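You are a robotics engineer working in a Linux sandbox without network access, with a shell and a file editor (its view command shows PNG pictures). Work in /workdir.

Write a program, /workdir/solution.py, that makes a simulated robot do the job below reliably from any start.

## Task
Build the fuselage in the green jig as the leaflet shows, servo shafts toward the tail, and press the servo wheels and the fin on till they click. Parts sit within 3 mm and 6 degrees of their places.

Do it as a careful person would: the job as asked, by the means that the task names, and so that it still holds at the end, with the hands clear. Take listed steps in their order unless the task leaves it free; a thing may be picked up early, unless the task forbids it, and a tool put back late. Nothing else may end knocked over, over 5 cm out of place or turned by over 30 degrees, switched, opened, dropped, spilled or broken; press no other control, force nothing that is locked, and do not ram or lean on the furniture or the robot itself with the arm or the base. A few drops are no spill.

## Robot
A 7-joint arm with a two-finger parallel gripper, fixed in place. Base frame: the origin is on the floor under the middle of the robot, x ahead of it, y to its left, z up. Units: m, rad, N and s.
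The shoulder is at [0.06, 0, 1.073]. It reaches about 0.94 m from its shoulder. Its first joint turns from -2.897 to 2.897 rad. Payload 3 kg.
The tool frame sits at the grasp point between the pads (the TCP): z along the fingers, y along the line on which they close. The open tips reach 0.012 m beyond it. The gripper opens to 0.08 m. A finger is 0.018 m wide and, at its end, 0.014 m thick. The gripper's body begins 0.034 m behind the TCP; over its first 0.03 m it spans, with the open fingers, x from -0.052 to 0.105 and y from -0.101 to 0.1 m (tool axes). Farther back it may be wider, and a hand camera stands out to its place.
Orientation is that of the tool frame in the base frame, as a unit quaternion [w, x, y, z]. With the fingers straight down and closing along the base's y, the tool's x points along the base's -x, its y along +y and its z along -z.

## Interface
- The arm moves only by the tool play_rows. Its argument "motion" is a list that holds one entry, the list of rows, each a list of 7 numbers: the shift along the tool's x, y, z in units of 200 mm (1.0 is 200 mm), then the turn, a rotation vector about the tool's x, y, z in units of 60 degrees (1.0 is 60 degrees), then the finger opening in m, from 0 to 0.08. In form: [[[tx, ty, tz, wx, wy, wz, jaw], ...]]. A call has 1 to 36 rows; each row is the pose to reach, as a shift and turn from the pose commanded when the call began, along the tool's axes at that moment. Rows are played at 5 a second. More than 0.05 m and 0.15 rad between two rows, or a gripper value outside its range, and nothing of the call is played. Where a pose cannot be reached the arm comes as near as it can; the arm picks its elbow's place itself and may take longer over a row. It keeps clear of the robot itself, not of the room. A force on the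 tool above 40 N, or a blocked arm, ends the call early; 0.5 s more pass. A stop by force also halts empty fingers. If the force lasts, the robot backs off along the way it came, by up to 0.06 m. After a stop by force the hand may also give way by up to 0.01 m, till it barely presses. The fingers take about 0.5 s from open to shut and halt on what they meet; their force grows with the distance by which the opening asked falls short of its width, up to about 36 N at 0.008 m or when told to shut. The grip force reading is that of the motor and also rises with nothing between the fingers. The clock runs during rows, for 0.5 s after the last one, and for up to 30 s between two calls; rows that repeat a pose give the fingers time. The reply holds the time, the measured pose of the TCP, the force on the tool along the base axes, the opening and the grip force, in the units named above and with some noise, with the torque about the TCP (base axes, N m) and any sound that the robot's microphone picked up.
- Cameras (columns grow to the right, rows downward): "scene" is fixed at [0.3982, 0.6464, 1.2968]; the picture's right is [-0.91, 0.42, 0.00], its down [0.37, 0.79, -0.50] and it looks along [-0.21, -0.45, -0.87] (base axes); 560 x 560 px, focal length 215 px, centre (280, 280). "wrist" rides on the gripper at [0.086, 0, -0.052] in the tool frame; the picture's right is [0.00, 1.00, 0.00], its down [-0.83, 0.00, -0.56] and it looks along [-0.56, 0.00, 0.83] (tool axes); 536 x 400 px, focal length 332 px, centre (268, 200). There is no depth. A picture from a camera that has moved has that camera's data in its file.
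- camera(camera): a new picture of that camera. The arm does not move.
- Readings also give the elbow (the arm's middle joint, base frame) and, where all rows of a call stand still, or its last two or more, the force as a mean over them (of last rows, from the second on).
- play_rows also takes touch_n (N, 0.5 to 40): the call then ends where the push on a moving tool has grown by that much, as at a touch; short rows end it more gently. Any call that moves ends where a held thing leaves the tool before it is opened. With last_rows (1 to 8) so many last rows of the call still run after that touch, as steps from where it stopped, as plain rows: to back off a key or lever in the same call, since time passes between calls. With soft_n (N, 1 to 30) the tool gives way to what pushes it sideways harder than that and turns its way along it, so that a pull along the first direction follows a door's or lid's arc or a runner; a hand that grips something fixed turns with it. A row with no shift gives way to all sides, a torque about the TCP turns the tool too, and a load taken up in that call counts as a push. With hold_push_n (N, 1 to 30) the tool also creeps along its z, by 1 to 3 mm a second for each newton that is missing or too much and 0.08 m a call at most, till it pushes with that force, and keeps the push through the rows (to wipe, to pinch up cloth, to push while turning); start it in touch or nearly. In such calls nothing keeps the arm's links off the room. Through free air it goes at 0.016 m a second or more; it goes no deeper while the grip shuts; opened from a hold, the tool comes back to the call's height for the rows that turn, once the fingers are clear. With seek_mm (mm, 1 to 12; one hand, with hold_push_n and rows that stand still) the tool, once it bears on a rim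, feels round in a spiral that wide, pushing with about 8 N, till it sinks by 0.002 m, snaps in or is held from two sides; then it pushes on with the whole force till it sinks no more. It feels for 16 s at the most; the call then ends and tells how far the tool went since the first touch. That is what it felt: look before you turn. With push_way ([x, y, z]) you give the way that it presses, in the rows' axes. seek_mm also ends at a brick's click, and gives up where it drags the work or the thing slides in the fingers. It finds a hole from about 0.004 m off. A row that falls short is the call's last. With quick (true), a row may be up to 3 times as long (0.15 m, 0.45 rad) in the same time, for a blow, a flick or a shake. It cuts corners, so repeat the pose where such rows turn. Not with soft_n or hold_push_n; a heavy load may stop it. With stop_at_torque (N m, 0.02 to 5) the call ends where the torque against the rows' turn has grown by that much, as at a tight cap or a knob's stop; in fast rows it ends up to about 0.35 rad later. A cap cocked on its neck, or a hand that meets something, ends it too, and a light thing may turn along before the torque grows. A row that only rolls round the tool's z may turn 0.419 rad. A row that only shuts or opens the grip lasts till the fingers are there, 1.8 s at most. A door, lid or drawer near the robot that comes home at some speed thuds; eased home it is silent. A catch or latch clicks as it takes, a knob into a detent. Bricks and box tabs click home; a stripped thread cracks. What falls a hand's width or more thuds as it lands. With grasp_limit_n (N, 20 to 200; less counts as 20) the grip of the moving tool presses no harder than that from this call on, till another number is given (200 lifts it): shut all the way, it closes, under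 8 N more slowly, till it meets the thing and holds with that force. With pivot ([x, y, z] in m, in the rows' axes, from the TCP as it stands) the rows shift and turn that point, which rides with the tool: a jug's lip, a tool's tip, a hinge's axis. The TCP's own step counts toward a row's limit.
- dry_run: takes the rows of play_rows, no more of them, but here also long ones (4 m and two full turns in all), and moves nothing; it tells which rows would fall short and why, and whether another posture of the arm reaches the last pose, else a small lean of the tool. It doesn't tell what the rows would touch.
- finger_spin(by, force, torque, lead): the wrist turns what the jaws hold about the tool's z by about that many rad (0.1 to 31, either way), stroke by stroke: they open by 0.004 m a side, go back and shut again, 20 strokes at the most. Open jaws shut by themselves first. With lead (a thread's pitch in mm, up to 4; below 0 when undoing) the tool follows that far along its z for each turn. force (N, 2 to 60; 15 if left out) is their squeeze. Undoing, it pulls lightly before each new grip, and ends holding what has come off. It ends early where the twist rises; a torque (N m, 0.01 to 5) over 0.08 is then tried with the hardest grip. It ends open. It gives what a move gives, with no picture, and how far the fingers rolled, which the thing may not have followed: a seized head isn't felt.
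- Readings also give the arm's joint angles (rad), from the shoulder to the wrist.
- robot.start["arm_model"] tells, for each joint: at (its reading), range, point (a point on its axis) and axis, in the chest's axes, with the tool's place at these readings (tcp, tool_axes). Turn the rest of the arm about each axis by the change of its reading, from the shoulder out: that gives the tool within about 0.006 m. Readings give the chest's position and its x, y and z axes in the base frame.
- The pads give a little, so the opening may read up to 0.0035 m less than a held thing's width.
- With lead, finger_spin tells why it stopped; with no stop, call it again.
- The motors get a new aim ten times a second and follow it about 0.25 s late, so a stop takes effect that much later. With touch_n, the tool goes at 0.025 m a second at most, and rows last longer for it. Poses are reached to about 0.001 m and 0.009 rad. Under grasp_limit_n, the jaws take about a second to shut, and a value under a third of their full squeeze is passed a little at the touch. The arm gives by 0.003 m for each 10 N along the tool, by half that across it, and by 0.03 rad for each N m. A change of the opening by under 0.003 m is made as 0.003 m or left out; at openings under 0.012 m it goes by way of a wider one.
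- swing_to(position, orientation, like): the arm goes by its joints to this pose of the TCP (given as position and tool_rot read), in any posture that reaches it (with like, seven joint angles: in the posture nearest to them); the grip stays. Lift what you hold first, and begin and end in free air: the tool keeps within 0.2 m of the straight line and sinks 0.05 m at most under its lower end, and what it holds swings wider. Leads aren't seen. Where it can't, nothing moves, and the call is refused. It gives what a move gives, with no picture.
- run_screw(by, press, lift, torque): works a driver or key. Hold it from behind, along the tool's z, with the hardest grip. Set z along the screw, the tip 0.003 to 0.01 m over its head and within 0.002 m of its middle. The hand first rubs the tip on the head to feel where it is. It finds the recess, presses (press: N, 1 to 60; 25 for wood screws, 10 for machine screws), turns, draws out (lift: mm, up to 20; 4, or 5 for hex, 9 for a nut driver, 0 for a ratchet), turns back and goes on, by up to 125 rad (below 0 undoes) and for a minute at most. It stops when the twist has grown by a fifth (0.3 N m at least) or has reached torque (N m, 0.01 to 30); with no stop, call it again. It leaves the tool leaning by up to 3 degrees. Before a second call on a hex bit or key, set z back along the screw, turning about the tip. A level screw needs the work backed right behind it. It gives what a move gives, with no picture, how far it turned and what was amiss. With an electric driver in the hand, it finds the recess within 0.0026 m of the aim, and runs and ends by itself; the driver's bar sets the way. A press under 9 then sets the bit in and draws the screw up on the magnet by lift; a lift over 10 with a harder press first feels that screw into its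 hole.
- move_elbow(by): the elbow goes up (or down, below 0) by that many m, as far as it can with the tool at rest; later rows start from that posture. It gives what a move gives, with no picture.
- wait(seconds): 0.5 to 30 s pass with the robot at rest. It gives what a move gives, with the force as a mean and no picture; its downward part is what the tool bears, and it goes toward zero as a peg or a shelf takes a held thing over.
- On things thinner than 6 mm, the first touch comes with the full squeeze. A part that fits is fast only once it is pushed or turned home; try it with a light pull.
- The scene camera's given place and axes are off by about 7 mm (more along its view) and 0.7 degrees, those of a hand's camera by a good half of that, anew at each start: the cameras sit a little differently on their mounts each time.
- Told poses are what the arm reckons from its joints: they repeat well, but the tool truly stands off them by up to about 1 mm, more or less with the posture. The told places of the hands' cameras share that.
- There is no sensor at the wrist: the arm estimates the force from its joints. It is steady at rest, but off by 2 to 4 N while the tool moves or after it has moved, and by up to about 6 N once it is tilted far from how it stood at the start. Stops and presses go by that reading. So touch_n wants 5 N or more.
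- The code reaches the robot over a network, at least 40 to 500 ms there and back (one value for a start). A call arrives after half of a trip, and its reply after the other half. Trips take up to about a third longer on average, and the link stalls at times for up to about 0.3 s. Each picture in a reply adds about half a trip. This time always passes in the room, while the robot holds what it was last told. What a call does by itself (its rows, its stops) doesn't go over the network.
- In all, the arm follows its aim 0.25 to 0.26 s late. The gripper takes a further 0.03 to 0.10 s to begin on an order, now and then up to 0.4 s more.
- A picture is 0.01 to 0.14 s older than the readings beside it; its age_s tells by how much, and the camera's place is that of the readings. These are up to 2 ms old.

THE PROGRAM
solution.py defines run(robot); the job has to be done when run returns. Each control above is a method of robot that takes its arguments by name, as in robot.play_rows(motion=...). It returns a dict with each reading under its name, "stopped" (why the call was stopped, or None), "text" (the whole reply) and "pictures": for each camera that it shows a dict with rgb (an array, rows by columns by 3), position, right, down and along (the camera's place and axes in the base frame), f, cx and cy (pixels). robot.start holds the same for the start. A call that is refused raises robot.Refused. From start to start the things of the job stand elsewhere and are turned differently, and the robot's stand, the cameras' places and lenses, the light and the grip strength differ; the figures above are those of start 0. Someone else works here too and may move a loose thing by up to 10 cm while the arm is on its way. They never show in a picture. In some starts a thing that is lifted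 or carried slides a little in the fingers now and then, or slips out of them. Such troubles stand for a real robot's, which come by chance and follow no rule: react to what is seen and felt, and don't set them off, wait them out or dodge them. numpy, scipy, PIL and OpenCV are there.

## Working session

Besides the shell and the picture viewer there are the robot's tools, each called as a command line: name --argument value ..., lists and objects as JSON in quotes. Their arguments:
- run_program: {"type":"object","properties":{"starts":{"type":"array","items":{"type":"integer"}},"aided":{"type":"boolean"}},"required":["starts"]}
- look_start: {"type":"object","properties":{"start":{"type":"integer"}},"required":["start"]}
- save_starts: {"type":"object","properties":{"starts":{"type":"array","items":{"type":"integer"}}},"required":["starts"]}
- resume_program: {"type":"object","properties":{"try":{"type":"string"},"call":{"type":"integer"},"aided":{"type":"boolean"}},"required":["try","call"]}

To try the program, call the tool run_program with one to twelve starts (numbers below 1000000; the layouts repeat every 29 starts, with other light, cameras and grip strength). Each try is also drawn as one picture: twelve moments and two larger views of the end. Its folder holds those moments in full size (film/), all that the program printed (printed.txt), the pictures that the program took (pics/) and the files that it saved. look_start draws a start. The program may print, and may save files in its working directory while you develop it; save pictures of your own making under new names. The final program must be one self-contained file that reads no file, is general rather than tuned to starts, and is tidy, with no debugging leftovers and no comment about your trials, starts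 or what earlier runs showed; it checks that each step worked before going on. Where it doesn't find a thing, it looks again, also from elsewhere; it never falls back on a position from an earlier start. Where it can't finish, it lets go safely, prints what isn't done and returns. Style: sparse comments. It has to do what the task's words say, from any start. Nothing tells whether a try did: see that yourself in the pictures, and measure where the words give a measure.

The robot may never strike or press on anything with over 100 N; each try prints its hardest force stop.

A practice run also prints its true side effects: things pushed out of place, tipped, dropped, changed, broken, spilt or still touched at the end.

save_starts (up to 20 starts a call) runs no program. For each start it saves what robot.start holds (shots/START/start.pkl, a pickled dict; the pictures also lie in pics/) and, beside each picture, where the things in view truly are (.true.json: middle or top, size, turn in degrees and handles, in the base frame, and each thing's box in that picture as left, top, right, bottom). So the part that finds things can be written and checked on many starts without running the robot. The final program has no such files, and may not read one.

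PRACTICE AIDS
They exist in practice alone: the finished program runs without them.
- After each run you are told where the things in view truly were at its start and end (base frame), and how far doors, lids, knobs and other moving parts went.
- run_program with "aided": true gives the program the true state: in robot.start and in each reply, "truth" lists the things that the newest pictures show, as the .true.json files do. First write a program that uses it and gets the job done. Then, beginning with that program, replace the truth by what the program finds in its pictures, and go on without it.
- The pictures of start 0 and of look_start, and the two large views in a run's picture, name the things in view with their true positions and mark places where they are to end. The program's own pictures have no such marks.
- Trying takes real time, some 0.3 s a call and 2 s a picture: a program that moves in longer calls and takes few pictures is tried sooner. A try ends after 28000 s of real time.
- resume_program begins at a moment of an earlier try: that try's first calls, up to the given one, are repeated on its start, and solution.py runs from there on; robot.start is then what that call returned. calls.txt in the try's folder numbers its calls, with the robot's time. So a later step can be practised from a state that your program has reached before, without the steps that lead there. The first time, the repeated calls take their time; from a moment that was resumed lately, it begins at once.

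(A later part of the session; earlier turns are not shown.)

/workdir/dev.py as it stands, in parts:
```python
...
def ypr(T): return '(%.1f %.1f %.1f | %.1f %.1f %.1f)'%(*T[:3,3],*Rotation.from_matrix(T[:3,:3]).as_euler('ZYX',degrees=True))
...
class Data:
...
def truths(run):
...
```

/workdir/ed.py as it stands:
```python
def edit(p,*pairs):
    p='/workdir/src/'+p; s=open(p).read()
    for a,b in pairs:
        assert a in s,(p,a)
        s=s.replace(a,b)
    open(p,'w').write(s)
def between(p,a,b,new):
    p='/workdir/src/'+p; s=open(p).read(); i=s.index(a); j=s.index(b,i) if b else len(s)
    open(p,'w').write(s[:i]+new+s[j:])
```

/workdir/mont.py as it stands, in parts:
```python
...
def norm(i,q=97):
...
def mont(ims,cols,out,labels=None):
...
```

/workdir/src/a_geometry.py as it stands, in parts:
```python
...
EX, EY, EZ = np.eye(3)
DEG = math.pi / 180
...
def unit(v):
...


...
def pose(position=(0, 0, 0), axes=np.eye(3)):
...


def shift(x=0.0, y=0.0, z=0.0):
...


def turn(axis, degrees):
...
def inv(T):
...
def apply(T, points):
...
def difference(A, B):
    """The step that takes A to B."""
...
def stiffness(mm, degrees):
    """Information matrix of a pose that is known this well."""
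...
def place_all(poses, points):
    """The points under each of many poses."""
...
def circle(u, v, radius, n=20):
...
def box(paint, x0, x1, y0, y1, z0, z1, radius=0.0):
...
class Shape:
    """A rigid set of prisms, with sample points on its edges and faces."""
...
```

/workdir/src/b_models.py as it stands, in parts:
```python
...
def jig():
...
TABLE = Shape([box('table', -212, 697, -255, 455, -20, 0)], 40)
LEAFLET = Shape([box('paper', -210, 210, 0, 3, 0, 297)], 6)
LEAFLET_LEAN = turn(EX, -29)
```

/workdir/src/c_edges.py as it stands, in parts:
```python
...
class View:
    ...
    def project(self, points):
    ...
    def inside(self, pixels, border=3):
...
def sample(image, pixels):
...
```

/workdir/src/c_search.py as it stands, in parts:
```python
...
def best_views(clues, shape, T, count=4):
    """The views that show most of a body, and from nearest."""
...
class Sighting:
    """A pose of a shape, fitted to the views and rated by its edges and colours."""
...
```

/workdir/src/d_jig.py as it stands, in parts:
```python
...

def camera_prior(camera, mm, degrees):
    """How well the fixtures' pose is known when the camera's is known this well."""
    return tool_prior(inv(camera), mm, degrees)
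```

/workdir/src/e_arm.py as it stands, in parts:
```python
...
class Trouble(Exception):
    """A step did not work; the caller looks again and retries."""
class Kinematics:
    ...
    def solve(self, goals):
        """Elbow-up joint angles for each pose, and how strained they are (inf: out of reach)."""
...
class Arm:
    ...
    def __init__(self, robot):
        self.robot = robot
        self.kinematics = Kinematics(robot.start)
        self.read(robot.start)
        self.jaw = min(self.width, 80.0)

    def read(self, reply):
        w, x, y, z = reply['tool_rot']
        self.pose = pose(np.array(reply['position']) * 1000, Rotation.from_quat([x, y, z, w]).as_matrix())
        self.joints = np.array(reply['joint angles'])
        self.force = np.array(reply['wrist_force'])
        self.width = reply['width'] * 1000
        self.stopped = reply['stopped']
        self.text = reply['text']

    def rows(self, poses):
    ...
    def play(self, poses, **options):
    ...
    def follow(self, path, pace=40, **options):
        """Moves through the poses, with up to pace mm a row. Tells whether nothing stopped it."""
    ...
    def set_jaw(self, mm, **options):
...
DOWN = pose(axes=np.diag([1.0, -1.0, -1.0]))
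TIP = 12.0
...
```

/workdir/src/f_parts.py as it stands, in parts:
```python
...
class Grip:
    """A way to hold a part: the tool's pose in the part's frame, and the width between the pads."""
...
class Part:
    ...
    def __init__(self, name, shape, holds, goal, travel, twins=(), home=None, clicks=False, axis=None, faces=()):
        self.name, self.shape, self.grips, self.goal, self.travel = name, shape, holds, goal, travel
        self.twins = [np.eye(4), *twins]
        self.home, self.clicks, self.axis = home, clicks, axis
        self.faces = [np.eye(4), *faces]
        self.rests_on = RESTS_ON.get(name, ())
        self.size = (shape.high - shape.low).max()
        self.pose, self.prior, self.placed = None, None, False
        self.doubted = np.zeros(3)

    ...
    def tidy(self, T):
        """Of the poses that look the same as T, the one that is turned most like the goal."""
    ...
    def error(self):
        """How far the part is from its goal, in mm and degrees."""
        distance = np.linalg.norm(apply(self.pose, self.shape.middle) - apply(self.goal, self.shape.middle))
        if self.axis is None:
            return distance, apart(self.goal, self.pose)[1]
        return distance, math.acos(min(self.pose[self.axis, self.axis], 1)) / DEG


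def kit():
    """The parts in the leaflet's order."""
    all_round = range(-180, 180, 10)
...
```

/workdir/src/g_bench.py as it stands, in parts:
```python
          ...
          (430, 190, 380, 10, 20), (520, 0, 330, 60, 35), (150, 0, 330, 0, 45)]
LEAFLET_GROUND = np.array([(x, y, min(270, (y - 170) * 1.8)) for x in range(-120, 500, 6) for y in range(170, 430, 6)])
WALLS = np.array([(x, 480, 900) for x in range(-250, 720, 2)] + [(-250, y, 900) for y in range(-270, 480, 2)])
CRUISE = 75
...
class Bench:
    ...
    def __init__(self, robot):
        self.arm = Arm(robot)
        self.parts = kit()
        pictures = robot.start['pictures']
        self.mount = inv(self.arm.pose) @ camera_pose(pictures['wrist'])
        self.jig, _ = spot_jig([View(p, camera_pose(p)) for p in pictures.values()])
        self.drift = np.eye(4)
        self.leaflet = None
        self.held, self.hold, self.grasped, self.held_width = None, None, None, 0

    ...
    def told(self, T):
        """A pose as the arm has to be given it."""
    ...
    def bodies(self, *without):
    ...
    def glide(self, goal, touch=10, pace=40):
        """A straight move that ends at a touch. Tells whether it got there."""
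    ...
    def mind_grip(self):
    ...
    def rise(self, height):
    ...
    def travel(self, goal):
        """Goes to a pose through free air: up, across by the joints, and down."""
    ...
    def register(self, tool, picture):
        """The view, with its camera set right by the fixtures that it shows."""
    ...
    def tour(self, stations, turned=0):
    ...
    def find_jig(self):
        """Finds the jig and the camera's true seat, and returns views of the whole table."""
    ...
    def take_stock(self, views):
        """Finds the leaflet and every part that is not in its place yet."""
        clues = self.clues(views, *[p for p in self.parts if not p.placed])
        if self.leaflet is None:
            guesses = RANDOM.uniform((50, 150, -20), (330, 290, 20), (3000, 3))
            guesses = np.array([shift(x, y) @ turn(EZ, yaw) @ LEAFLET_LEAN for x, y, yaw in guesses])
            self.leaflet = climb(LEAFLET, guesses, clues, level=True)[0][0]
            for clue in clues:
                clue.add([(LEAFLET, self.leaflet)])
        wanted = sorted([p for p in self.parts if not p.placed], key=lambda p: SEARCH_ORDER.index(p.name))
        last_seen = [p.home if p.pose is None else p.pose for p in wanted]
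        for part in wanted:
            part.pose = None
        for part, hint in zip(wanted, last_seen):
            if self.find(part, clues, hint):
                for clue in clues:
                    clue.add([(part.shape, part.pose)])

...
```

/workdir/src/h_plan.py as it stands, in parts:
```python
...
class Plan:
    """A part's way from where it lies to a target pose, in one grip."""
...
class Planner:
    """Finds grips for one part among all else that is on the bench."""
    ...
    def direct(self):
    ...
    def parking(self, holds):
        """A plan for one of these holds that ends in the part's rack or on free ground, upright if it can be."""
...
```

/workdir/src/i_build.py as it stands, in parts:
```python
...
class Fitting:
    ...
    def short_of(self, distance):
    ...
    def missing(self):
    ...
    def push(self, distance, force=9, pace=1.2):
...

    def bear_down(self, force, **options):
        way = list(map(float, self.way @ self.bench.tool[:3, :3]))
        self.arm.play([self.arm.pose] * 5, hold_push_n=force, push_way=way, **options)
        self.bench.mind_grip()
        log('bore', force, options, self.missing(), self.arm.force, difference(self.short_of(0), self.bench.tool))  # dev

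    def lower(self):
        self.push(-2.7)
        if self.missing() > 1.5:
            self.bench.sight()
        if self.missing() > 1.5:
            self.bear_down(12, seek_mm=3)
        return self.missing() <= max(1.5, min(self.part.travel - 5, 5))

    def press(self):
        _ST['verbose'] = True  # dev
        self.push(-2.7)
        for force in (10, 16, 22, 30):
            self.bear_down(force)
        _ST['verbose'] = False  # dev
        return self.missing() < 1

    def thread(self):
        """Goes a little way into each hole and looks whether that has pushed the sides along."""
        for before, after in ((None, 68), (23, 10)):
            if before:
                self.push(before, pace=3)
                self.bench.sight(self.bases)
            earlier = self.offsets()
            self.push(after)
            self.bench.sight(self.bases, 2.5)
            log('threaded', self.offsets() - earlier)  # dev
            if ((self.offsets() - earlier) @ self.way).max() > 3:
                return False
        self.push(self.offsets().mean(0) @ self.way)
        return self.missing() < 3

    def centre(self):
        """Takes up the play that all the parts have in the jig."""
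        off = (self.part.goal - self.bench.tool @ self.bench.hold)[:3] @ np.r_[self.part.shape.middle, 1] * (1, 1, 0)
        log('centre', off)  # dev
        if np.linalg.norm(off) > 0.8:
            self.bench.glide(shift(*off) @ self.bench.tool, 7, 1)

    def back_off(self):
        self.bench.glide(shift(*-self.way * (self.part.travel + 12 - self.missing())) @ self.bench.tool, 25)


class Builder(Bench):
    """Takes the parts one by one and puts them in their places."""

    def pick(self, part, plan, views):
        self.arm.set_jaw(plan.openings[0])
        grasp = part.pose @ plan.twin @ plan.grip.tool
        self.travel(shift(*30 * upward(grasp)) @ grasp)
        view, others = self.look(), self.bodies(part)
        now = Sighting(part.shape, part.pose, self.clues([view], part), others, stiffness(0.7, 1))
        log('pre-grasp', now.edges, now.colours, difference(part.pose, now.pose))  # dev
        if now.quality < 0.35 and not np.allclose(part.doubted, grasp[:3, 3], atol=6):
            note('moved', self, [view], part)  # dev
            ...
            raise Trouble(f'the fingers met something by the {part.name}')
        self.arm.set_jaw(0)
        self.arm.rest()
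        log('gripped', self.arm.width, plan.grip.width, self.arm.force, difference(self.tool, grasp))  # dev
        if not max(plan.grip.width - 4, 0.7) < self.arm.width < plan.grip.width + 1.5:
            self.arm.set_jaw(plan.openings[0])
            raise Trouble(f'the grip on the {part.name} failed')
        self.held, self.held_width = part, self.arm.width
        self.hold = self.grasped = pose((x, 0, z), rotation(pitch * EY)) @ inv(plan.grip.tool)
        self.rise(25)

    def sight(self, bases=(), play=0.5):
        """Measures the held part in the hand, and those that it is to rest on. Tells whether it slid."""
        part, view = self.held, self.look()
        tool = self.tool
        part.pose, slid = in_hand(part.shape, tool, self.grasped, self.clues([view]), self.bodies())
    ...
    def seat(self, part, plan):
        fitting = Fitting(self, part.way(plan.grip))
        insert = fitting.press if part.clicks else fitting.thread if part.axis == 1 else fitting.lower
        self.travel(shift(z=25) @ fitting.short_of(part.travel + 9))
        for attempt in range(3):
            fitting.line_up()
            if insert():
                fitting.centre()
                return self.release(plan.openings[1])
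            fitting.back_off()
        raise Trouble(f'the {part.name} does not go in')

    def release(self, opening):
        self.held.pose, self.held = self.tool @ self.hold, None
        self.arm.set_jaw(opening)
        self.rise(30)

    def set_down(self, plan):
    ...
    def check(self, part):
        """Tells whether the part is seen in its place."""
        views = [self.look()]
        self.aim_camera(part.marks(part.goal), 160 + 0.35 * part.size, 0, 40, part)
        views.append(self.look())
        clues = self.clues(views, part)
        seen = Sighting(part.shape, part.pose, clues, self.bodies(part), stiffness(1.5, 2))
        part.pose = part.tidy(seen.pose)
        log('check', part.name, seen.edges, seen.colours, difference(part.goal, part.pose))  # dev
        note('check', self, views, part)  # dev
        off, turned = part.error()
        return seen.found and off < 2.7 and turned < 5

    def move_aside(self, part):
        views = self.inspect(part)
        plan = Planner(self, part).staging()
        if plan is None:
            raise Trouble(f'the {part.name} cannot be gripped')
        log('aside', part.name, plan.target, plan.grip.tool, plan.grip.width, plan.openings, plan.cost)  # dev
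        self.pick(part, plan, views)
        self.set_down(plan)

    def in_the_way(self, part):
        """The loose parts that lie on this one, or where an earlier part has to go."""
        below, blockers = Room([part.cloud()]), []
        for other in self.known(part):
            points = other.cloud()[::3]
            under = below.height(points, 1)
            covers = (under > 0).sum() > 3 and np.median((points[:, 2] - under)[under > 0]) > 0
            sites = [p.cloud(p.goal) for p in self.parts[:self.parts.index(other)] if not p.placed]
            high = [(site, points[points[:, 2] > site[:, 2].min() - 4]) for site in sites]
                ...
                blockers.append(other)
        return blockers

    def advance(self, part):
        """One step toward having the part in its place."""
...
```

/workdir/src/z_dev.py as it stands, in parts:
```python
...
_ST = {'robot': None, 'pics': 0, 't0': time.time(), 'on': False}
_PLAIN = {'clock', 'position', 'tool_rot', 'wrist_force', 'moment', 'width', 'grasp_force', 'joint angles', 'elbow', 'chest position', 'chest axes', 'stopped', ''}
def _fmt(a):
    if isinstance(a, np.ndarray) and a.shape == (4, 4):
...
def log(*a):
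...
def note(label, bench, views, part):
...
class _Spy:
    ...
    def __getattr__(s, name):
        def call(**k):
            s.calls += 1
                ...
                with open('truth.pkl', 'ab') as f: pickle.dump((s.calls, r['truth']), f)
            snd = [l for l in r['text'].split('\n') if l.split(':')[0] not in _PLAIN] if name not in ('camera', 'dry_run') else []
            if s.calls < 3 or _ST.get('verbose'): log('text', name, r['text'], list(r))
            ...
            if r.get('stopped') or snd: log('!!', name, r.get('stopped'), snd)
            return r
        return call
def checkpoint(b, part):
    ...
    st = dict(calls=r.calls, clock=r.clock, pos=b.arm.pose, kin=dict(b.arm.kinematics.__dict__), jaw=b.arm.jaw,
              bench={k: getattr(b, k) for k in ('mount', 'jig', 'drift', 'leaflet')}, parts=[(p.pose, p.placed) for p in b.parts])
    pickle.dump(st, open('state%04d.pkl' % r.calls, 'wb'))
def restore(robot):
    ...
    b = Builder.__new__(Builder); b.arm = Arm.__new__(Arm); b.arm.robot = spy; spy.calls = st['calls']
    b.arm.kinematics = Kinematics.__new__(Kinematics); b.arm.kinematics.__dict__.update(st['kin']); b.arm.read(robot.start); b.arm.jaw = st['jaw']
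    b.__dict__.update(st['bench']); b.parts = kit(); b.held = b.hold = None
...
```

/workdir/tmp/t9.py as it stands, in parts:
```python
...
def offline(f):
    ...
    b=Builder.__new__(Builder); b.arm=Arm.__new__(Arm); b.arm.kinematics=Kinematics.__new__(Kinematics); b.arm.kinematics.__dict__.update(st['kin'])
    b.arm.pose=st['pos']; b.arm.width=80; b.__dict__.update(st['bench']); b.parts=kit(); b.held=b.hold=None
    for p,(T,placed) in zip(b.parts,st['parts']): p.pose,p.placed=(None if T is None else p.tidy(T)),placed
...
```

View /workdir/tmp/a.png

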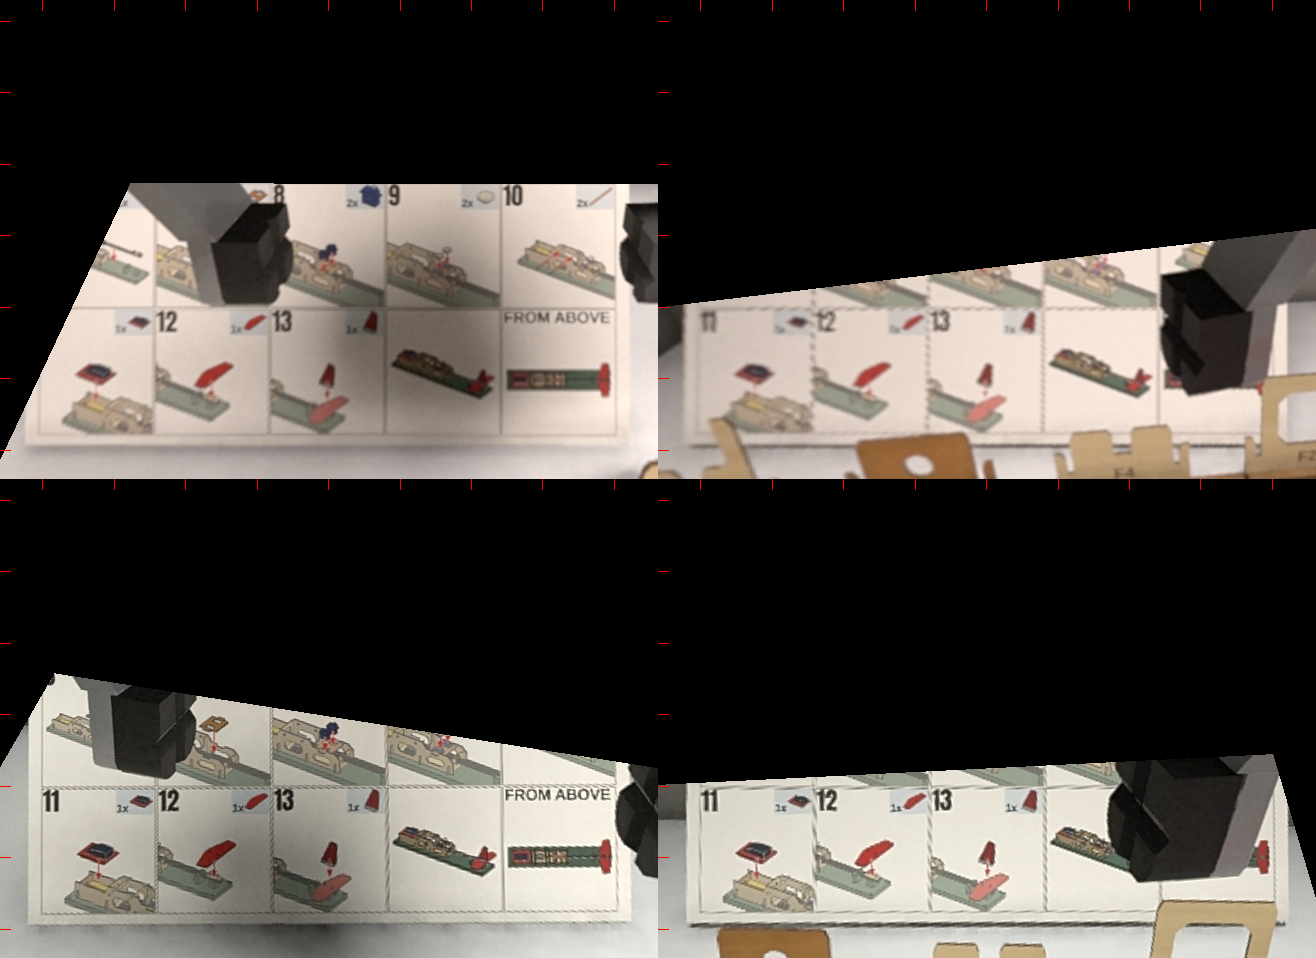

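```bash
cd /workdir && python3 - <<'E'
from ed import *
edit('b_models.py',("LEAFLET = Shape([box('paper', -210, 210, 0, 3, 0, 297)], 6)","LEAFLET = Shape([box('paper', -210, 210, 0, 3, 3, 300)], 6)"))
edit('d_jig.py',("def camera_prior(","""def spot_leaflet(views):
    \"\"\"The leaflet's pose, from the step numbers and drawings in its cells and then from the cells' frames.\"\"\"
    corners = np.array([(80.5 * i - 201.3, 0, 88.2 * j + 11.2) for i in range(5) for j in range(3)])
    frame = [(u, v) for u in range(3, 80, 7) for v in (0, 88.2)] + [(u, v) for u in (0, 80.5) for v in range(3, 88, 7)]
    beside = [(np.clip(u, 3, 77.5), np.clip(v, 3, 85.2)) for u, v in frame]
    ink, blank = [(5, 78), (70, 80), (30, 40), (42, 36), (54, 38)], [(30, 79), (42, 72), (8, 58), (70, 62), (20, 64)]
    lights = [np.log(view.smooth.min(2) + 10) for view in views]

    def darkness(poses, spots, blur):
        points = (corners[:, None] + np.insert(np.array(spots, float), 1, 0, 1)).reshape(-1, 3)
        total = 0
        for view, dark in zip(views, maps[blur]):
            pixels = view.project(place_all(poses, points))
            total += (sample(dark, pixels) * view.inside(pixels)).sum(1)
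        return total

    maps = {blur: [cv2.GaussianBlur(np.minimum(cv2.morphologyEx(light, cv2.MORPH_BLACKHAT, np.ones((size, size))), most),
                                    (0, 0), blur) for light in lights] for blur, size, most in ((4, 31, 0.7), (1, 5, 0.12))}
    trials = np.array(list(itertools.product(range(40, 360, 8), range(120, 300, 6), range(-21, 22, 3))), float)
    for dark, light, blur, steps in ((ink, blank, 4, (3, 3, 1)), (ink, blank, 4, (1.5, 1.5, 0.5)), (frame, beside, 1, None)):
        poses = np.array([shift(x, y) @ turn(EZ, yaw) for x, y, yaw in trials]) @ LEAFLET_LEAN
        scores = darkness(poses, dark, blur) - darkness(poses, light, blur)
        if steps:
            trials = trials[scores.argmax()] + np.array(list(itertools.product(range(-4, 5), repeat=3))) * steps
    return poses[scores.argmax()]


def camera_prior("""))
between('g_bench.py',"        clues = self.clues(views, *[p for p in self.parts if not p.placed])","        wanted = sorted(","""        self.leaflet = spot_leaflet(views)
        clues = self.clues(views, *[p for p in self.parts if not p.placed])
""")
E
cat > tmp/t13.py <<'E'
exec(open('/workdir/dev.py').read())
ims=[]
for n in range(29,39):
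    D=Data(n); V=[x for x in D.survey if x]; t0=time.time()
    T=spot_leaflet(V); print(n,ypr(T),'centre',apply(T@inv(LEAFLET_LEAN),(0,96.5,0)).round(1),'%.1fs'%(time.time()-t0))
    u,v=np.meshgrid(np.arange(-230,230,1.1),np.arange(200,-20,-1.1))
    P=apply(T,np.dstack([u,0*u,v]))
    x=max(V,key=lambda x:x.inside(x.project(P)).mean())
    im=norm((sample(x.rgb.astype(np.float32),x.project(P))*x.inside(x.project(P))[...,None])[...,::-1].astype(np.uint8)).copy()
    for a in np.arange(6)*80.5-201.3:
        for b in (11.2,99.4): cv2.circle(im,(int((a+230)/1.1),int((200-b)/1.1)),3,(0,0,255),1)
    ims.append(im)
mont(ims,3,'tmp/a.png')
E
python3 tmp/t13.py
```

```text
29 (206.5 207.0 0.0 | -8.5 0.0 -29.0) centre [220.8 302.4   0. ] 3.0s
30 (155.0 169.5 0.0 | 7.5 0.0 -29.0) centre [142.4 265.2   0. ] 2.8s
31 (226.5 132.0 0.0 | 5.5 0.0 -29.0) centre [217.3 228.1   0. ] 2.8s
32 (302.5 235.5 0.0 | 4.0 0.0 -29.0) centre [295.8 331.8   0. ] 2.5s
33 (142.0 199.5 0.0 | -8.0 0.0 -29.0) centre [155.4 295.1   0. ] 2.5s
34 (112.0 186.0 0.0 | -10.5 0.0 -29.0) centre [129.6 280.9   0. ] 2.5s
35 (286.5 217.5 0.0 | -7.5 0.0 -29.0) centre [299.1 313.2   0. ] 2.5s
36 (209.5 228.0 0.0 | 2.5 0.0 -29.0) centre [205.3 324.4   0. ] 2.5s
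37 (246.5 204.0 0.0 | -6.5 0.0 -29.0) centre [257.4 299.9   0. ] 2.6s
38 (264.0 228.0 0.0 | 1.5 0.0 -29.0) centre [261.5 324.5   0. ] 2.9s
```

View /workdir/tmp/a.png

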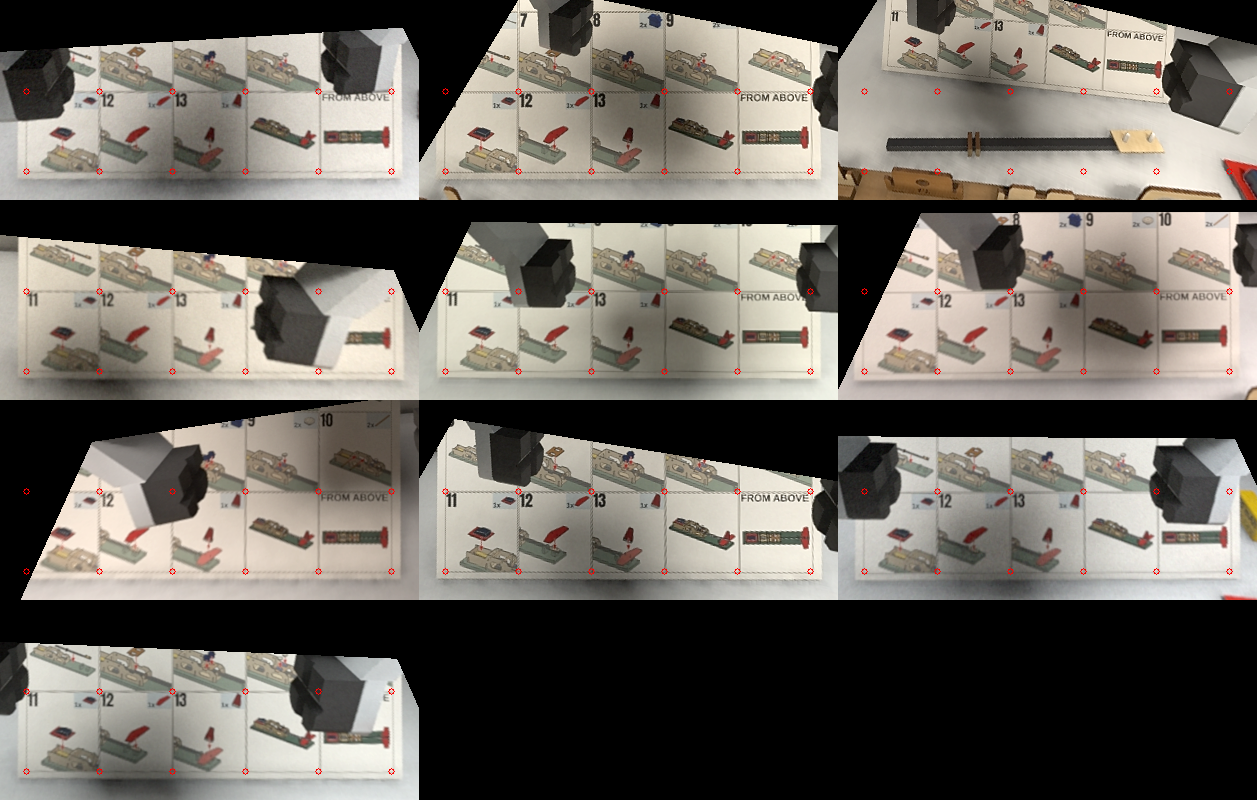

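```bash
cd /workdir && python3 - <<'E'
from ed import *
between('d_jig.py',"def spot_leaflet(views):","def camera_prior(",'''def spot_leaflet(views):
    """The leaflet's pose, from the step numbers and drawings in its cells and then from the cells' frames."""
    corners = np.array([(80.5 * i - 201.3, 0, 88.2 * j + 11.2) for i in range(5) for j in range(2)])
    frame = [(u, v) for u in range(5, 80, 10) for v in (0, 88.2)] + [(u, v) for u in (0, 80.5) for v in range(5, 88, 10)]
    beside = [(np.clip(u, 3, 77.5), np.clip(v, 3, 85.2)) for u, v in frame]
    ink, blank = [(5, 78), (70, 80), (30, 40), (42, 36), (54, 38)], [(30, 79), (42, 72), (8, 58), (70, 62), (20, 64)]

    def matcher(dark, light, size, most, blur):
        points = (corners[:, None] + np.insert(np.array(dark + light, float), 1, 0, 1)).reshape(-1, 3)
        signs = np.tile(np.repeat([1, -1], len(dark)), len(corners))
        spots = [cv2.morphologyEx(np.log(view.smooth.min(2) + 10), cv2.MORPH_BLACKHAT, np.ones((size, size))) for view in views]
        spots = [cv2.GaussianBlur(np.minimum(spot, most), (0, 0), blur) for spot in spots]

        def match(trials):
            placed = place_all(leaning(trials), points)
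            pixels = (view.project(placed) for view in views)
            return sum(sample(spot, at) * view.inside(at) for view, spot, at in zip(views, spots, pixels)) @ signs
        return match

    def leaning(trials):
        return np.array([shift(x, y) @ turn(EZ, yaw) for x, y, yaw in trials]) @ LEAFLET_LEAN

    drawings, frames = matcher(ink, blank, 31, 0.4, 4), matcher(frame, beside, 5, 0.12, 1)
    trials = np.array(list(itertools.product(range(40, 380, 8), range(120, 330, 6), range(-18, 19, 3))), float)
    scores, steps, leaders = drawings(trials), np.array(list(itertools.product(range(-4, 5), repeat=3))), []
    for _ in range(10):
        near = trials[scores.argmax()] + steps * (2, 2, 0.7)
        leaders.append(near[frames(near).argmax()])
        scores[np.abs(trials[:, :2] - trials[scores.argmax(), :2]).max(1) < 20] = -np.inf
    near = leaders[frames(leaders).argmax()] + steps * (0.5, 0.5, 0.15)
    return leaning(near)[frames(near).argmax()]


''')
E
python3 tmp/t13.py
```

```text
29 (206.5 207.0 0.0 | -8.5 0.0 -29.0) centre [220.8 302.4   0. ] 4.2s
30 (154.5 169.0 0.0 | 7.5 0.0 -29.0) centre [142.  264.7   0. ] 4.1s
31 (201.0 241.5 0.0 | -0.4 0.0 -29.0) centre [201.7 338.    0. ] 4.1s
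32 (302.0 234.5 0.0 | 3.8 0.0 -29.0) centre [295.5 330.8   0. ] 4.2s
33 (142.0 200.0 0.0 | -8.2 0.0 -29.0) centre [155.7 295.5   0. ] 4.4s
34 (112.5 186.0 0.0 | -10.3 0.0 -29.0) centre [129.7 281.    0. ] 4.2s
35 (365.5 207.5 0.0 | -7.7 0.0 -29.0) centre [378.4 303.1   0. ] 4.2s
36 (209.0 227.0 0.0 | 2.3 0.0 -29.0) centre [205.1 323.4   0. ] 4.2s
37 (246.5 203.0 0.0 | -6.3 0.0 -29.0) centre [257.  298.9   0. ] 4.2s
38 (183.0 226.0 0.0 | 1.3 0.0 -29.0) centre [180.9 322.5   0. ] 4.3s
```

```bash
cd /workdir && python3 - <<'E'
from ed import *
between('d_jig.py',"def spot_leaflet(views):","        spots = [cv2.morph",'''def spot_leaflet(views):
    """The leaflet's pose, from the print in its lower cells and from the cells' frames."""
    def in_cells(spots, columns=range(5), rows=(0, 1)):
        return [(80.5 * i - 201.3 + u, 0, 88.2 * j + 11.2 + v) for i in columns for j in rows for u, v in spots]

    frame = [(u, v) for u in range(5, 80, 10) for v in (0, 88.2)] + [(u, v) for u in (0, 80.5) for v in range(5, 88, 10)]
    beside = np.clip(frame, 3, (77.5, 85.2))
    ink = (in_cells([(5, 78), (70, 80), (40, 40)], rows=[1]) + in_cells([(5, 78), (70, 80), (40, 42)], range(3), [0])
           + in_cells([(18, 50), (40, 43), (65, 33)], [3], [0]) + in_cells([(12, 38), (40, 38), (72, 38)], [4], [0]))
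    blank = (in_cells([(30, 79), (10, 60), (70, 60)], rows=[1]) + in_cells([(35, 75), (10, 52), (68, 46)], range(3), [0])
             + in_cells([(8, 74), (70, 72), (25, 15)], [3], [0]) + in_cells([(20, 58), (60, 60), (35, 15)], [4], [0]))

    def matcher(dark, light, size, most, blur):
        points, signs = np.array(dark + light), np.repeat([1, -1], len(dark))
''')
edit('d_jig.py',("matcher(frame, beside, 5, 0.12, 1)","matcher(in_cells(frame), in_cells(beside), 5, 0.12, 1)"),
("    near = leaders[frames(leaders).argmax()] + steps * (0.5, 0.5, 0.15)","    near = leaders[(unit(frames(leaders)) + unit(drawings(leaders))).argmax()] + steps * (0.5, 0.5, 0.15)\n    log('leaflet', frames(leaders), drawings(leaders))  # dev"))
E
sed -i 's/^ims=\[\]/ims=[]; log=print/' tmp/t13.py; python3 tmp/t13.py | tr -s ' \n' ' ' | sed -e 's/leaflet/\n/g' -e 's/\(\.[0-9]\)[0-9]*/\1/g'
```

```text
 [22.7 23.5 2.9 3.2 2.5 2.1 2.1 18.4 4.2 4.9] [16.8 7.8 7.3 8.6 7.1 5.8 4.7 6.1 4.3 3.5] 29 (206.5 207.0 0.0 | -8.5 0.0 -29.0) centre [220.8 302.4 0. ] 4.2s 
 [34.0 33.4 2.7 2.8 4.1 3.2 4.9 2.7 29.1 2.5] [18.7 10.4 3.3 7.1 2.8 5.8 3.3 5.0 5.9 5.0] 30 (154.5 169.0 0.0 | 7.6 0.0 -29.0) centre [141.8 264.7 0. ] 4.0s 
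 [27.9 3.4 23.3 3.1 3.6 3.1 3.7 3.3 2.3 3.6] [11.9 2.6 6.5 4.3 0.8 4.3 1.7 2.9 4.5 5.0] 31 (200.0 244.0 0.0 | -2.2 0.0 -29.0) centre [203.6 340.4 0. ] 4.1s 
 [19.3 2.8 8.1 2.6 2.2 2.3 4.8 3.3 1.7 2.5] [15.8 6.0 5.8 4.9 4.5 2.3 3.2 3.6 4.6 3.8] 32 (302.0 234.5 0.0 | 3.8 0.0 -29.0) centre [295.5 330.8 0. ] 4.2s 
 [32.0 29.2 4.8 3.1 2.1 3.0 2.5 2.4 3.6 2.3] [17.3 8.1 4.6 5.9 5.2 6.5 6.2 5.2 3.6 4.7] 33 (142.0 200.0 0.0 | -8.2 0.0 -29.0) centre [155.8 295.5 0. ] 4.7s 
 [25.4 25.5 3.7 7.3 2.4 3.7 3.1 3.5 6.9 2.0] [18.9 11.1 3.5 6.0 5.0 0.7 5.6 3.0 6.6 5.7] 34 (112.5 186.0 0.0 | -10.1 0.0 -29.0) centre [129.5 281. 0. ] 4.5s 
 [29.1 28.0 4.8 4.8 2.2 3.0 5.6 1.9 12.3 20.0] [18.7 10.5 10.7 4.8 5.6 9.5 6.7 5.9 3.4 5.8 ] 35 (286.0 218.0 0.0 | -7.6 0.0 -29.0) centre [298.8 313.7 0. ] 4.1s 
 [24.7 25.2 3.4 2.5 2.9 3.3 12.8 1.3 1.7 3.0] [12.7 6.0 4.9 3.8 1.9 5.8 5.0 4.6 4.5 4.3] 36 (209.0 227.0 0.0 | 2.4 0.0 -29.0) centre [205. 323.4 0. ] 3.8s 
 [24.7 25.2 2.3 2.3 3.4 7.1 3.1 2.6 3.8 2.6] [18.0 10.6 7.6 7.3 8.2 3.5 3.8 5.3 9.0 4.6] 37 (246.5 203.0 0.0 | -6.3 0.0 -29.0) centre [257. 298.9 0. ] 3.9s 
 [21.3 8.2 21.9 2.6 2.1 2.9 2.7 1.4 3.6 5.9] [13.4 5.9 5.7 0.9 3.2 4.6 5.6 1.8 6.6 2.7] 38 (263.5 228.0 0.0 | 1.4 0.0 -29.0) centre [261.1 324.5 0. ] 3.8s 
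```

```bash
cd /workdir && python3 - <<'E'
from ed import *
between('d_jig.py',"    scores, steps, leaders = drawings(trials)","def camera_prior(","""    steps = np.array(list(itertools.product(range(-4, 5), repeat=3)))
    trials = trials[drawings(trials).argmax()] + steps * (2, 2, 0.7)
    trials = trials[frames(trials).argmax()] + steps * (0.5, 0.5, 0.15)
    return leaning(trials)[frames(trials).argmax()]


""")
E
ls runs/013_start12/film; ls runs/013_start12/pics | grep -E "^(37|38|39)" ; python3 - <<'E'
import cv2,glob
from mont import *
f=sorted(glob.glob('/workdir/runs/013_start12/film/*'))
ims=[cv2.resize(norm(cv2.imread(x)),None,fx=.8,fy=.8) for x in (f[0],f[8],f[9])]
g=[x for x in sorted(glob.glob('/workdir/runs/013_start12/pics/*.png')) if 378<=int(x.split('/')[-1].split('_')[0])<=396]
ims+=[cv2.resize(norm(cv2.imread(x)),None,fx=.8,fy=.8) for x in g]
mont(ims,3,'tmp/a.png')
E
```

```text
00_0s.png
01_35s.png
02_88s.png
03_130s.png
04_182s.png
05_253s.png
06_314s.png
07_435s.png
08_602s.png
09_741s.png
10_870s.png
11_994s.png
370_wrist.json
370_wrist.png
381_wrist.json
381_wrist.png
384_wrist.json
384_wrist.png
390_wrist.json
390_wrist.png
394_wrist.json
394_wrist.png
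399_wrist.json
399_wrist.png
```

View /workdir/tmp/a.png

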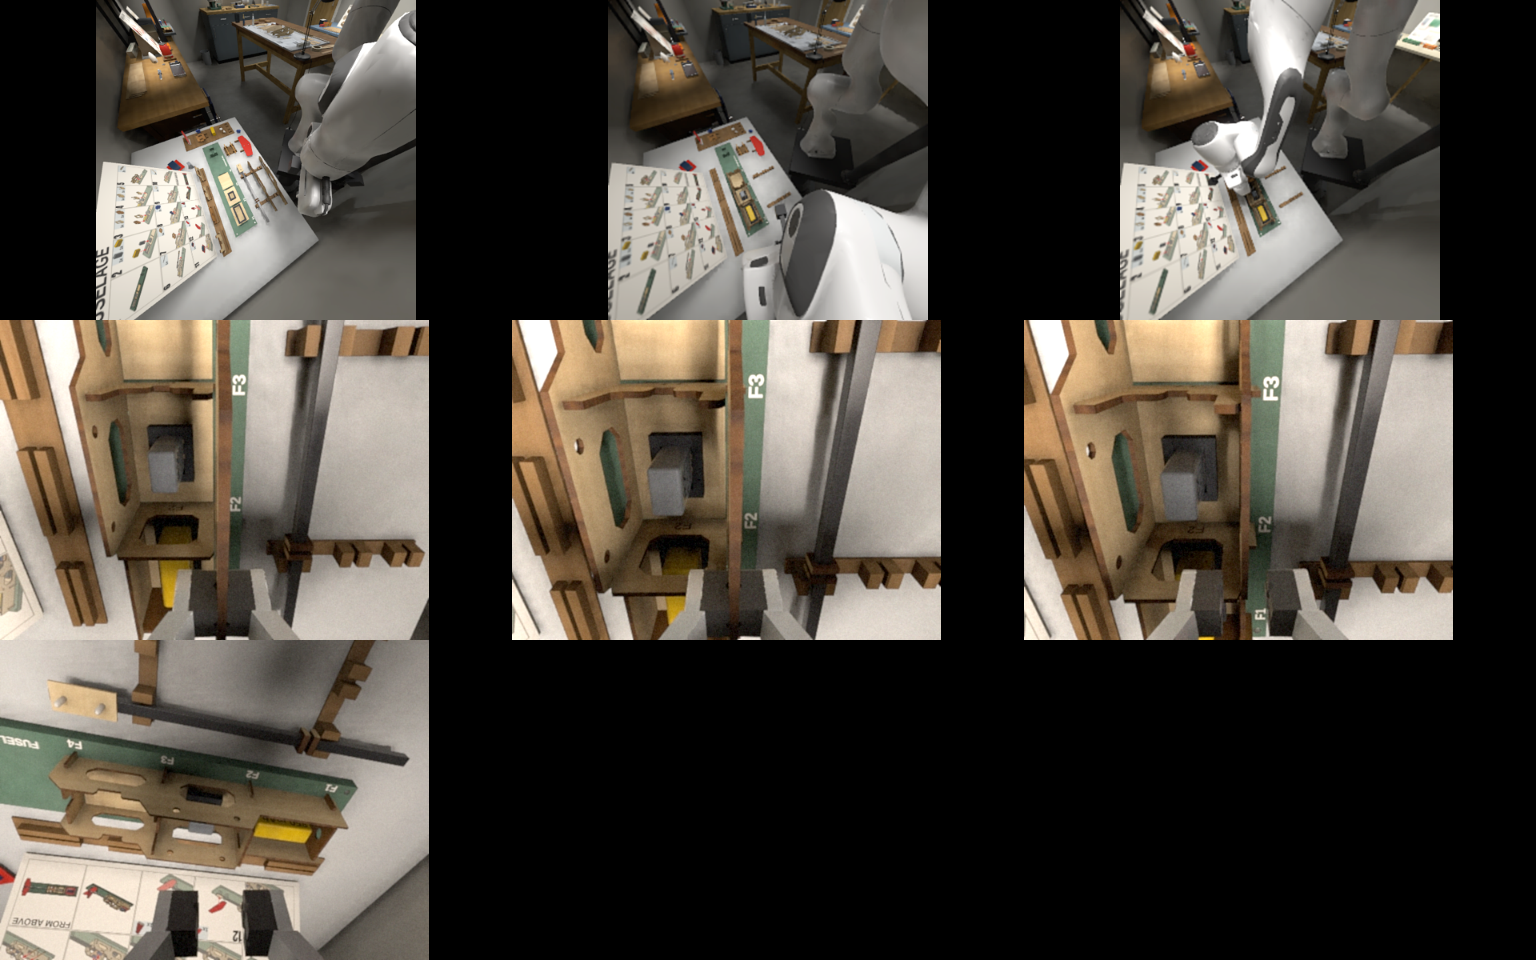

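```bash
cd /workdir && python3 - <<'E'
from ed import *
between('z_dev.py',"            snd = [l for l in r['text']","            return r\n","""            why = (r.get('stopped') or '').split(':', 1)[-1].split(';')[0].strip()
            why = 'TOUCH' if 'as much as was asked' in why else why[:70]
            if why or r.get('heard'): log('!!', name, why, r.get('heard') or '')
""")
between('z_dev.py',"_PLAIN =","def _fmt","")
edit('z_dev.py',("parts=[(p.pose, p.placed) for p in b.parts])","parts=[(p.pose, p.placed) for p in b.parts], clicked=[p.clicked for p in b.parts])"),
("    return b\n","    for p, c in zip(b.parts, st.get('clicked', [p.placed for p in b.parts])): p.clicked = c\n    return b\n"),
("b.arm.read(robot.start);","b.arm.snaps = 0; b.arm.read(robot.start);"))
edit('e_arm.py',("        self.read(robot.start)\n","        self.snaps = 0\n        self.read(robot.start)\n"),
("        self.text = reply['text']\n","        self.snaps += any(word in str(reply.get('heard')) for word in ('snap', 'click'))\n"))
edit('f_parts.py',("self.pose, self.prior, self.placed = None, None, False","self.pose, self.prior, self.placed, self.clicked = None, None, False, False"),
("""        return distance, math.acos(min(self.pose[self.axis, self.axis], 1)) / DEG
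""","""        return distance, math.acos(min(self.pose[self.axis, self.axis], 1)) / DEG

    def within(self, mm, degrees):
        return self.pose is not None and (np.array(self.error()) < (mm, degrees)).all()
"""))
edit('g_bench.py',("[(x, 480, 900) for x in range(-250, 720, 2)] + [(-250, y, 900) for y in range(-270, 480, 2)]","[(x, 460, 900) for x in range(-216, 720, 2)] + [(-216, y, 900) for y in range(-330, 460, 2)]"),
("self.held, self.hold, self.grasped, self.held_width = None, None, None, 0","self.held, self.hold, self.grasped, self.held_width, self.taken_from = None, None, None, 0, None"))
between('i_build.py',"    def bear_down(self, force, **options):","    def thread(self):",'''    def bear_down(self, force, **options):
        way = list(map(float, self.way @ self.bench.tool[:3, :3]))
        aim = self.arm.pose if options else self.bench.told(self.short_of(self.missing()))
        self.arm.play([aim] * 5, hold_push_n=force, push_way=way, **options)
        self.bench.mind_grip()
        log('bore', force, options, self.missing(), self.arm.force, difference(self.short_of(0), self.bench.tool))  # dev

    def lower(self):
        short = 2.3 if self.part.clicks else 1.5
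        self.push(-2.7)
        if self.missing() > short:
            self.bench.sight()
        if self.missing() > short:
            self.bear_down(10 if self.part.clicks else 12, seek_mm=3)
        return self.missing() <= max(short, min(self.part.travel - 5, 5))

    def press(self):
        """Pushes harder and harder till the part clicks, then eases off."""
        snaps, forces = self.arm.snaps, []
        down = self.lower()
        for force in (15, 20, 25, 30, 30) if down else ():
            if self.arm.snaps == snaps:
                self.bear_down(force)
                forces.append(force)
        for force in [*forces[-3::-2], 4]:
            self.bear_down(force)
        self.part.clicked = self.arm.snaps > snaps
        return down or self.part.clicked

''')
between('i_build.py',"    def centre(self):","    def back_off(self):","")
edit('i_build.py',("                fitting.centre()\n","                self.centre()\n"),
("    def pick(self, part, plan, views):","    def grasp(self, part, plan, views):"),
("""@ inv(plan.grip.tool)
        self.rise(25)
""","""@ inv(plan.grip.tool)
        self.taken_from = self.tool @ self.hold

    def pick(self, part, plan, views):
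        self.grasp(part, plan, views)
        self.rise(25)
"""),
("    def release(self, opening):",'''    def centre(self):
        """Takes up the play that the held part, and all that it sits in, has in the jig."""
        for _ in range(2):
            middle = self.held.shape.middle
            off = (apply(self.held.goal, middle) - apply(self.tool @ self.hold, middle)) * (1, 1, 0)
            log('centre', off)  # dev
            if np.linalg.norm(off) < 0.8 or not self.glide(shift(*off) @ self.tool, 8, 1):
                return

    def release(self, opening):'''))
between('i_build.py',"        off, turned = part.error()\n        return seen.found","    def move_aside",'''        return seen.found and part.within(2.2, 4)

    def nudge(self, part, views):
        """Shifts a part that sits a little off, without lifting it."""
        planner = Planner(self, part)
        holds = planner.holds(part.grips)
        if not holds:
            raise Trouble(f'the {part.name} cannot be gripped')
        grip, twin, cost, opening = min(holds, key=lambda hold: hold[2])
        self.grasp(part, Plan(grip, twin, part.goal, (opening, opening), cost), views)
        self.centre()
        self.release(opening)

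    def thumb(self, part):
        """Presses a part that has not clicked yet with the shut fingertips."""
        cloud = part.cloud()
        top = cloud[cloud[:, 2] > cloud[:, 2].max() - 1].mean(0)
        tools = np.array([shift(*top + TIP * EZ) @ turn(EZ, yaw) @ DOWN for yaw in range(0, 360, 45)])
        tool = tools[self.arm.kinematics.solve(self.told(tools))[1].argmin()]
        self.arm.set_jaw(0)
        self.travel(shift(z=8) @ tool)
        self.glide(shift(z=-4) @ tool, 8, 1.5)
        snaps = self.arm.snaps
        for force in (15, 20, 25, 30, 30):
            if self.arm.snaps == snaps:
                self.arm.play([self.told(shift(z=self.tool[2, 3] - tool[2, 3]) @ tool)] * 5, hold_push_n=force)
        self.arm.follow([self.told(shift(z=40) @ self.tool)], 8)
        part.clicked = self.arm.snaps > snaps

''')
between('i_build.py',"        off, turned = part.error()\n        if off",None,'''        if part.within(5, 5) and abs(part.pose[2, 3] - part.goal[2, 3]) < 1.2 + part.clicks:
            if part.clicks and not part.clicked:
                self.thumb(part)
            elif not part.within(2.2, 4) and (part.within(5, 4) or part.clicked):
                self.nudge(part, views)
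            else:
                part.placed = part.within(2.2, 5)
            if part.within(5, 4) or part.placed or part.clicked:
                return
        plan = Planner(self, part).direct()
        if plan is None:
            return self.move_aside(part)
        log('plan', plan.grip.tool, plan.grip.width, plan.openings, plan.cost)  # dev
        self.pick(part, plan, views)
        self.seat(part, plan)
        part.placed = self.check(part) and part.clicked == part.clicks

    def recover(self):
        """Frees the hand after a step that went wrong. What it holds is parked, or put back where it was."""
        for attempt in range(3):
            try:
                if self.held:
                    grip, opening = Grip(inv(self.hold), self.held_width, 0), self.held_width + 14
                    back = Plan(grip, np.eye(4), self.taken_from, (opening, opening), 0)
                    self.set_down(attempt < 2 and Planner(self, self.held).parking([(grip, np.eye(4), 0, 0)]) or back)
                return self.rise(30)
            except Trouble as trouble:
                log('TROUBLE again', trouble)  # dev
                continue
        if self.held:
            self.glide(shift(z=-self.tool[2, 3]) @ self.tool, 7, 3)
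            self.release(self.held_width + 14)

    def review(self):
        """Looks over the whole fuselage and marks the parts that are out of place."""
        views = [self.register(*shot) for shot in self.tour(REVIEW)]
        for part in self.parts:
            seen = Sighting(part.shape, part.pose, best_views(self.clues(views, part), part.shape, part.pose),
                            self.bodies(part), stiffness(1, 1.5))
            part.pose = part.tidy(seen.pose)
            log('review', part.name, seen.edges, seen.colours, part.error())  # dev
        note('review', self, views, part)  # dev

    def build(self):
        if self.leaflet is None:
            self.take_stock(self.find_jig())
        for part in self.parts:
            for attempt in range(7):
                if part.placed:
                    break
                checkpoint(self, part)  # dev
                try:
                    self.advance(part)
                except Trouble as trouble:
                    log('TROUBLE', trouble)  # dev
                    self.recover()
            if not part.placed:
                print('Not done:', part.name)
                break
        checkpoint(self, part)  # dev
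        self.review()


def run(robot):
    builder = restore(robot) or Builder(robot)  # dev
    builder.build()
''')
edit('g_bench.py',("LEAFLET_GROUND =","REVIEW = [(70, 0, 240, -40, 35), (200, 0, 230, 0, 35), (220, 0, 230, 60, 20), (440, 0, 250, -30, 35), (235, 0, 430, 0, 10)]\nLEAFLET_GROUND ="))
E
python3 build.py; sed -i "s/b.arm.width=80;/b.arm.width=80; b.arm.snaps=0;/" tmp/t9.py; python3 - <<'E'
exec(open('/workdir/dev.py').read())
T=truths('014_start21'); c=max(T); 
for c in (487,526,771):
  for t in T[c]:
    if 'wheel' in t['name'] or 'fin' in t['name']: print(c,t)
E
```

```text
2006 lines
```

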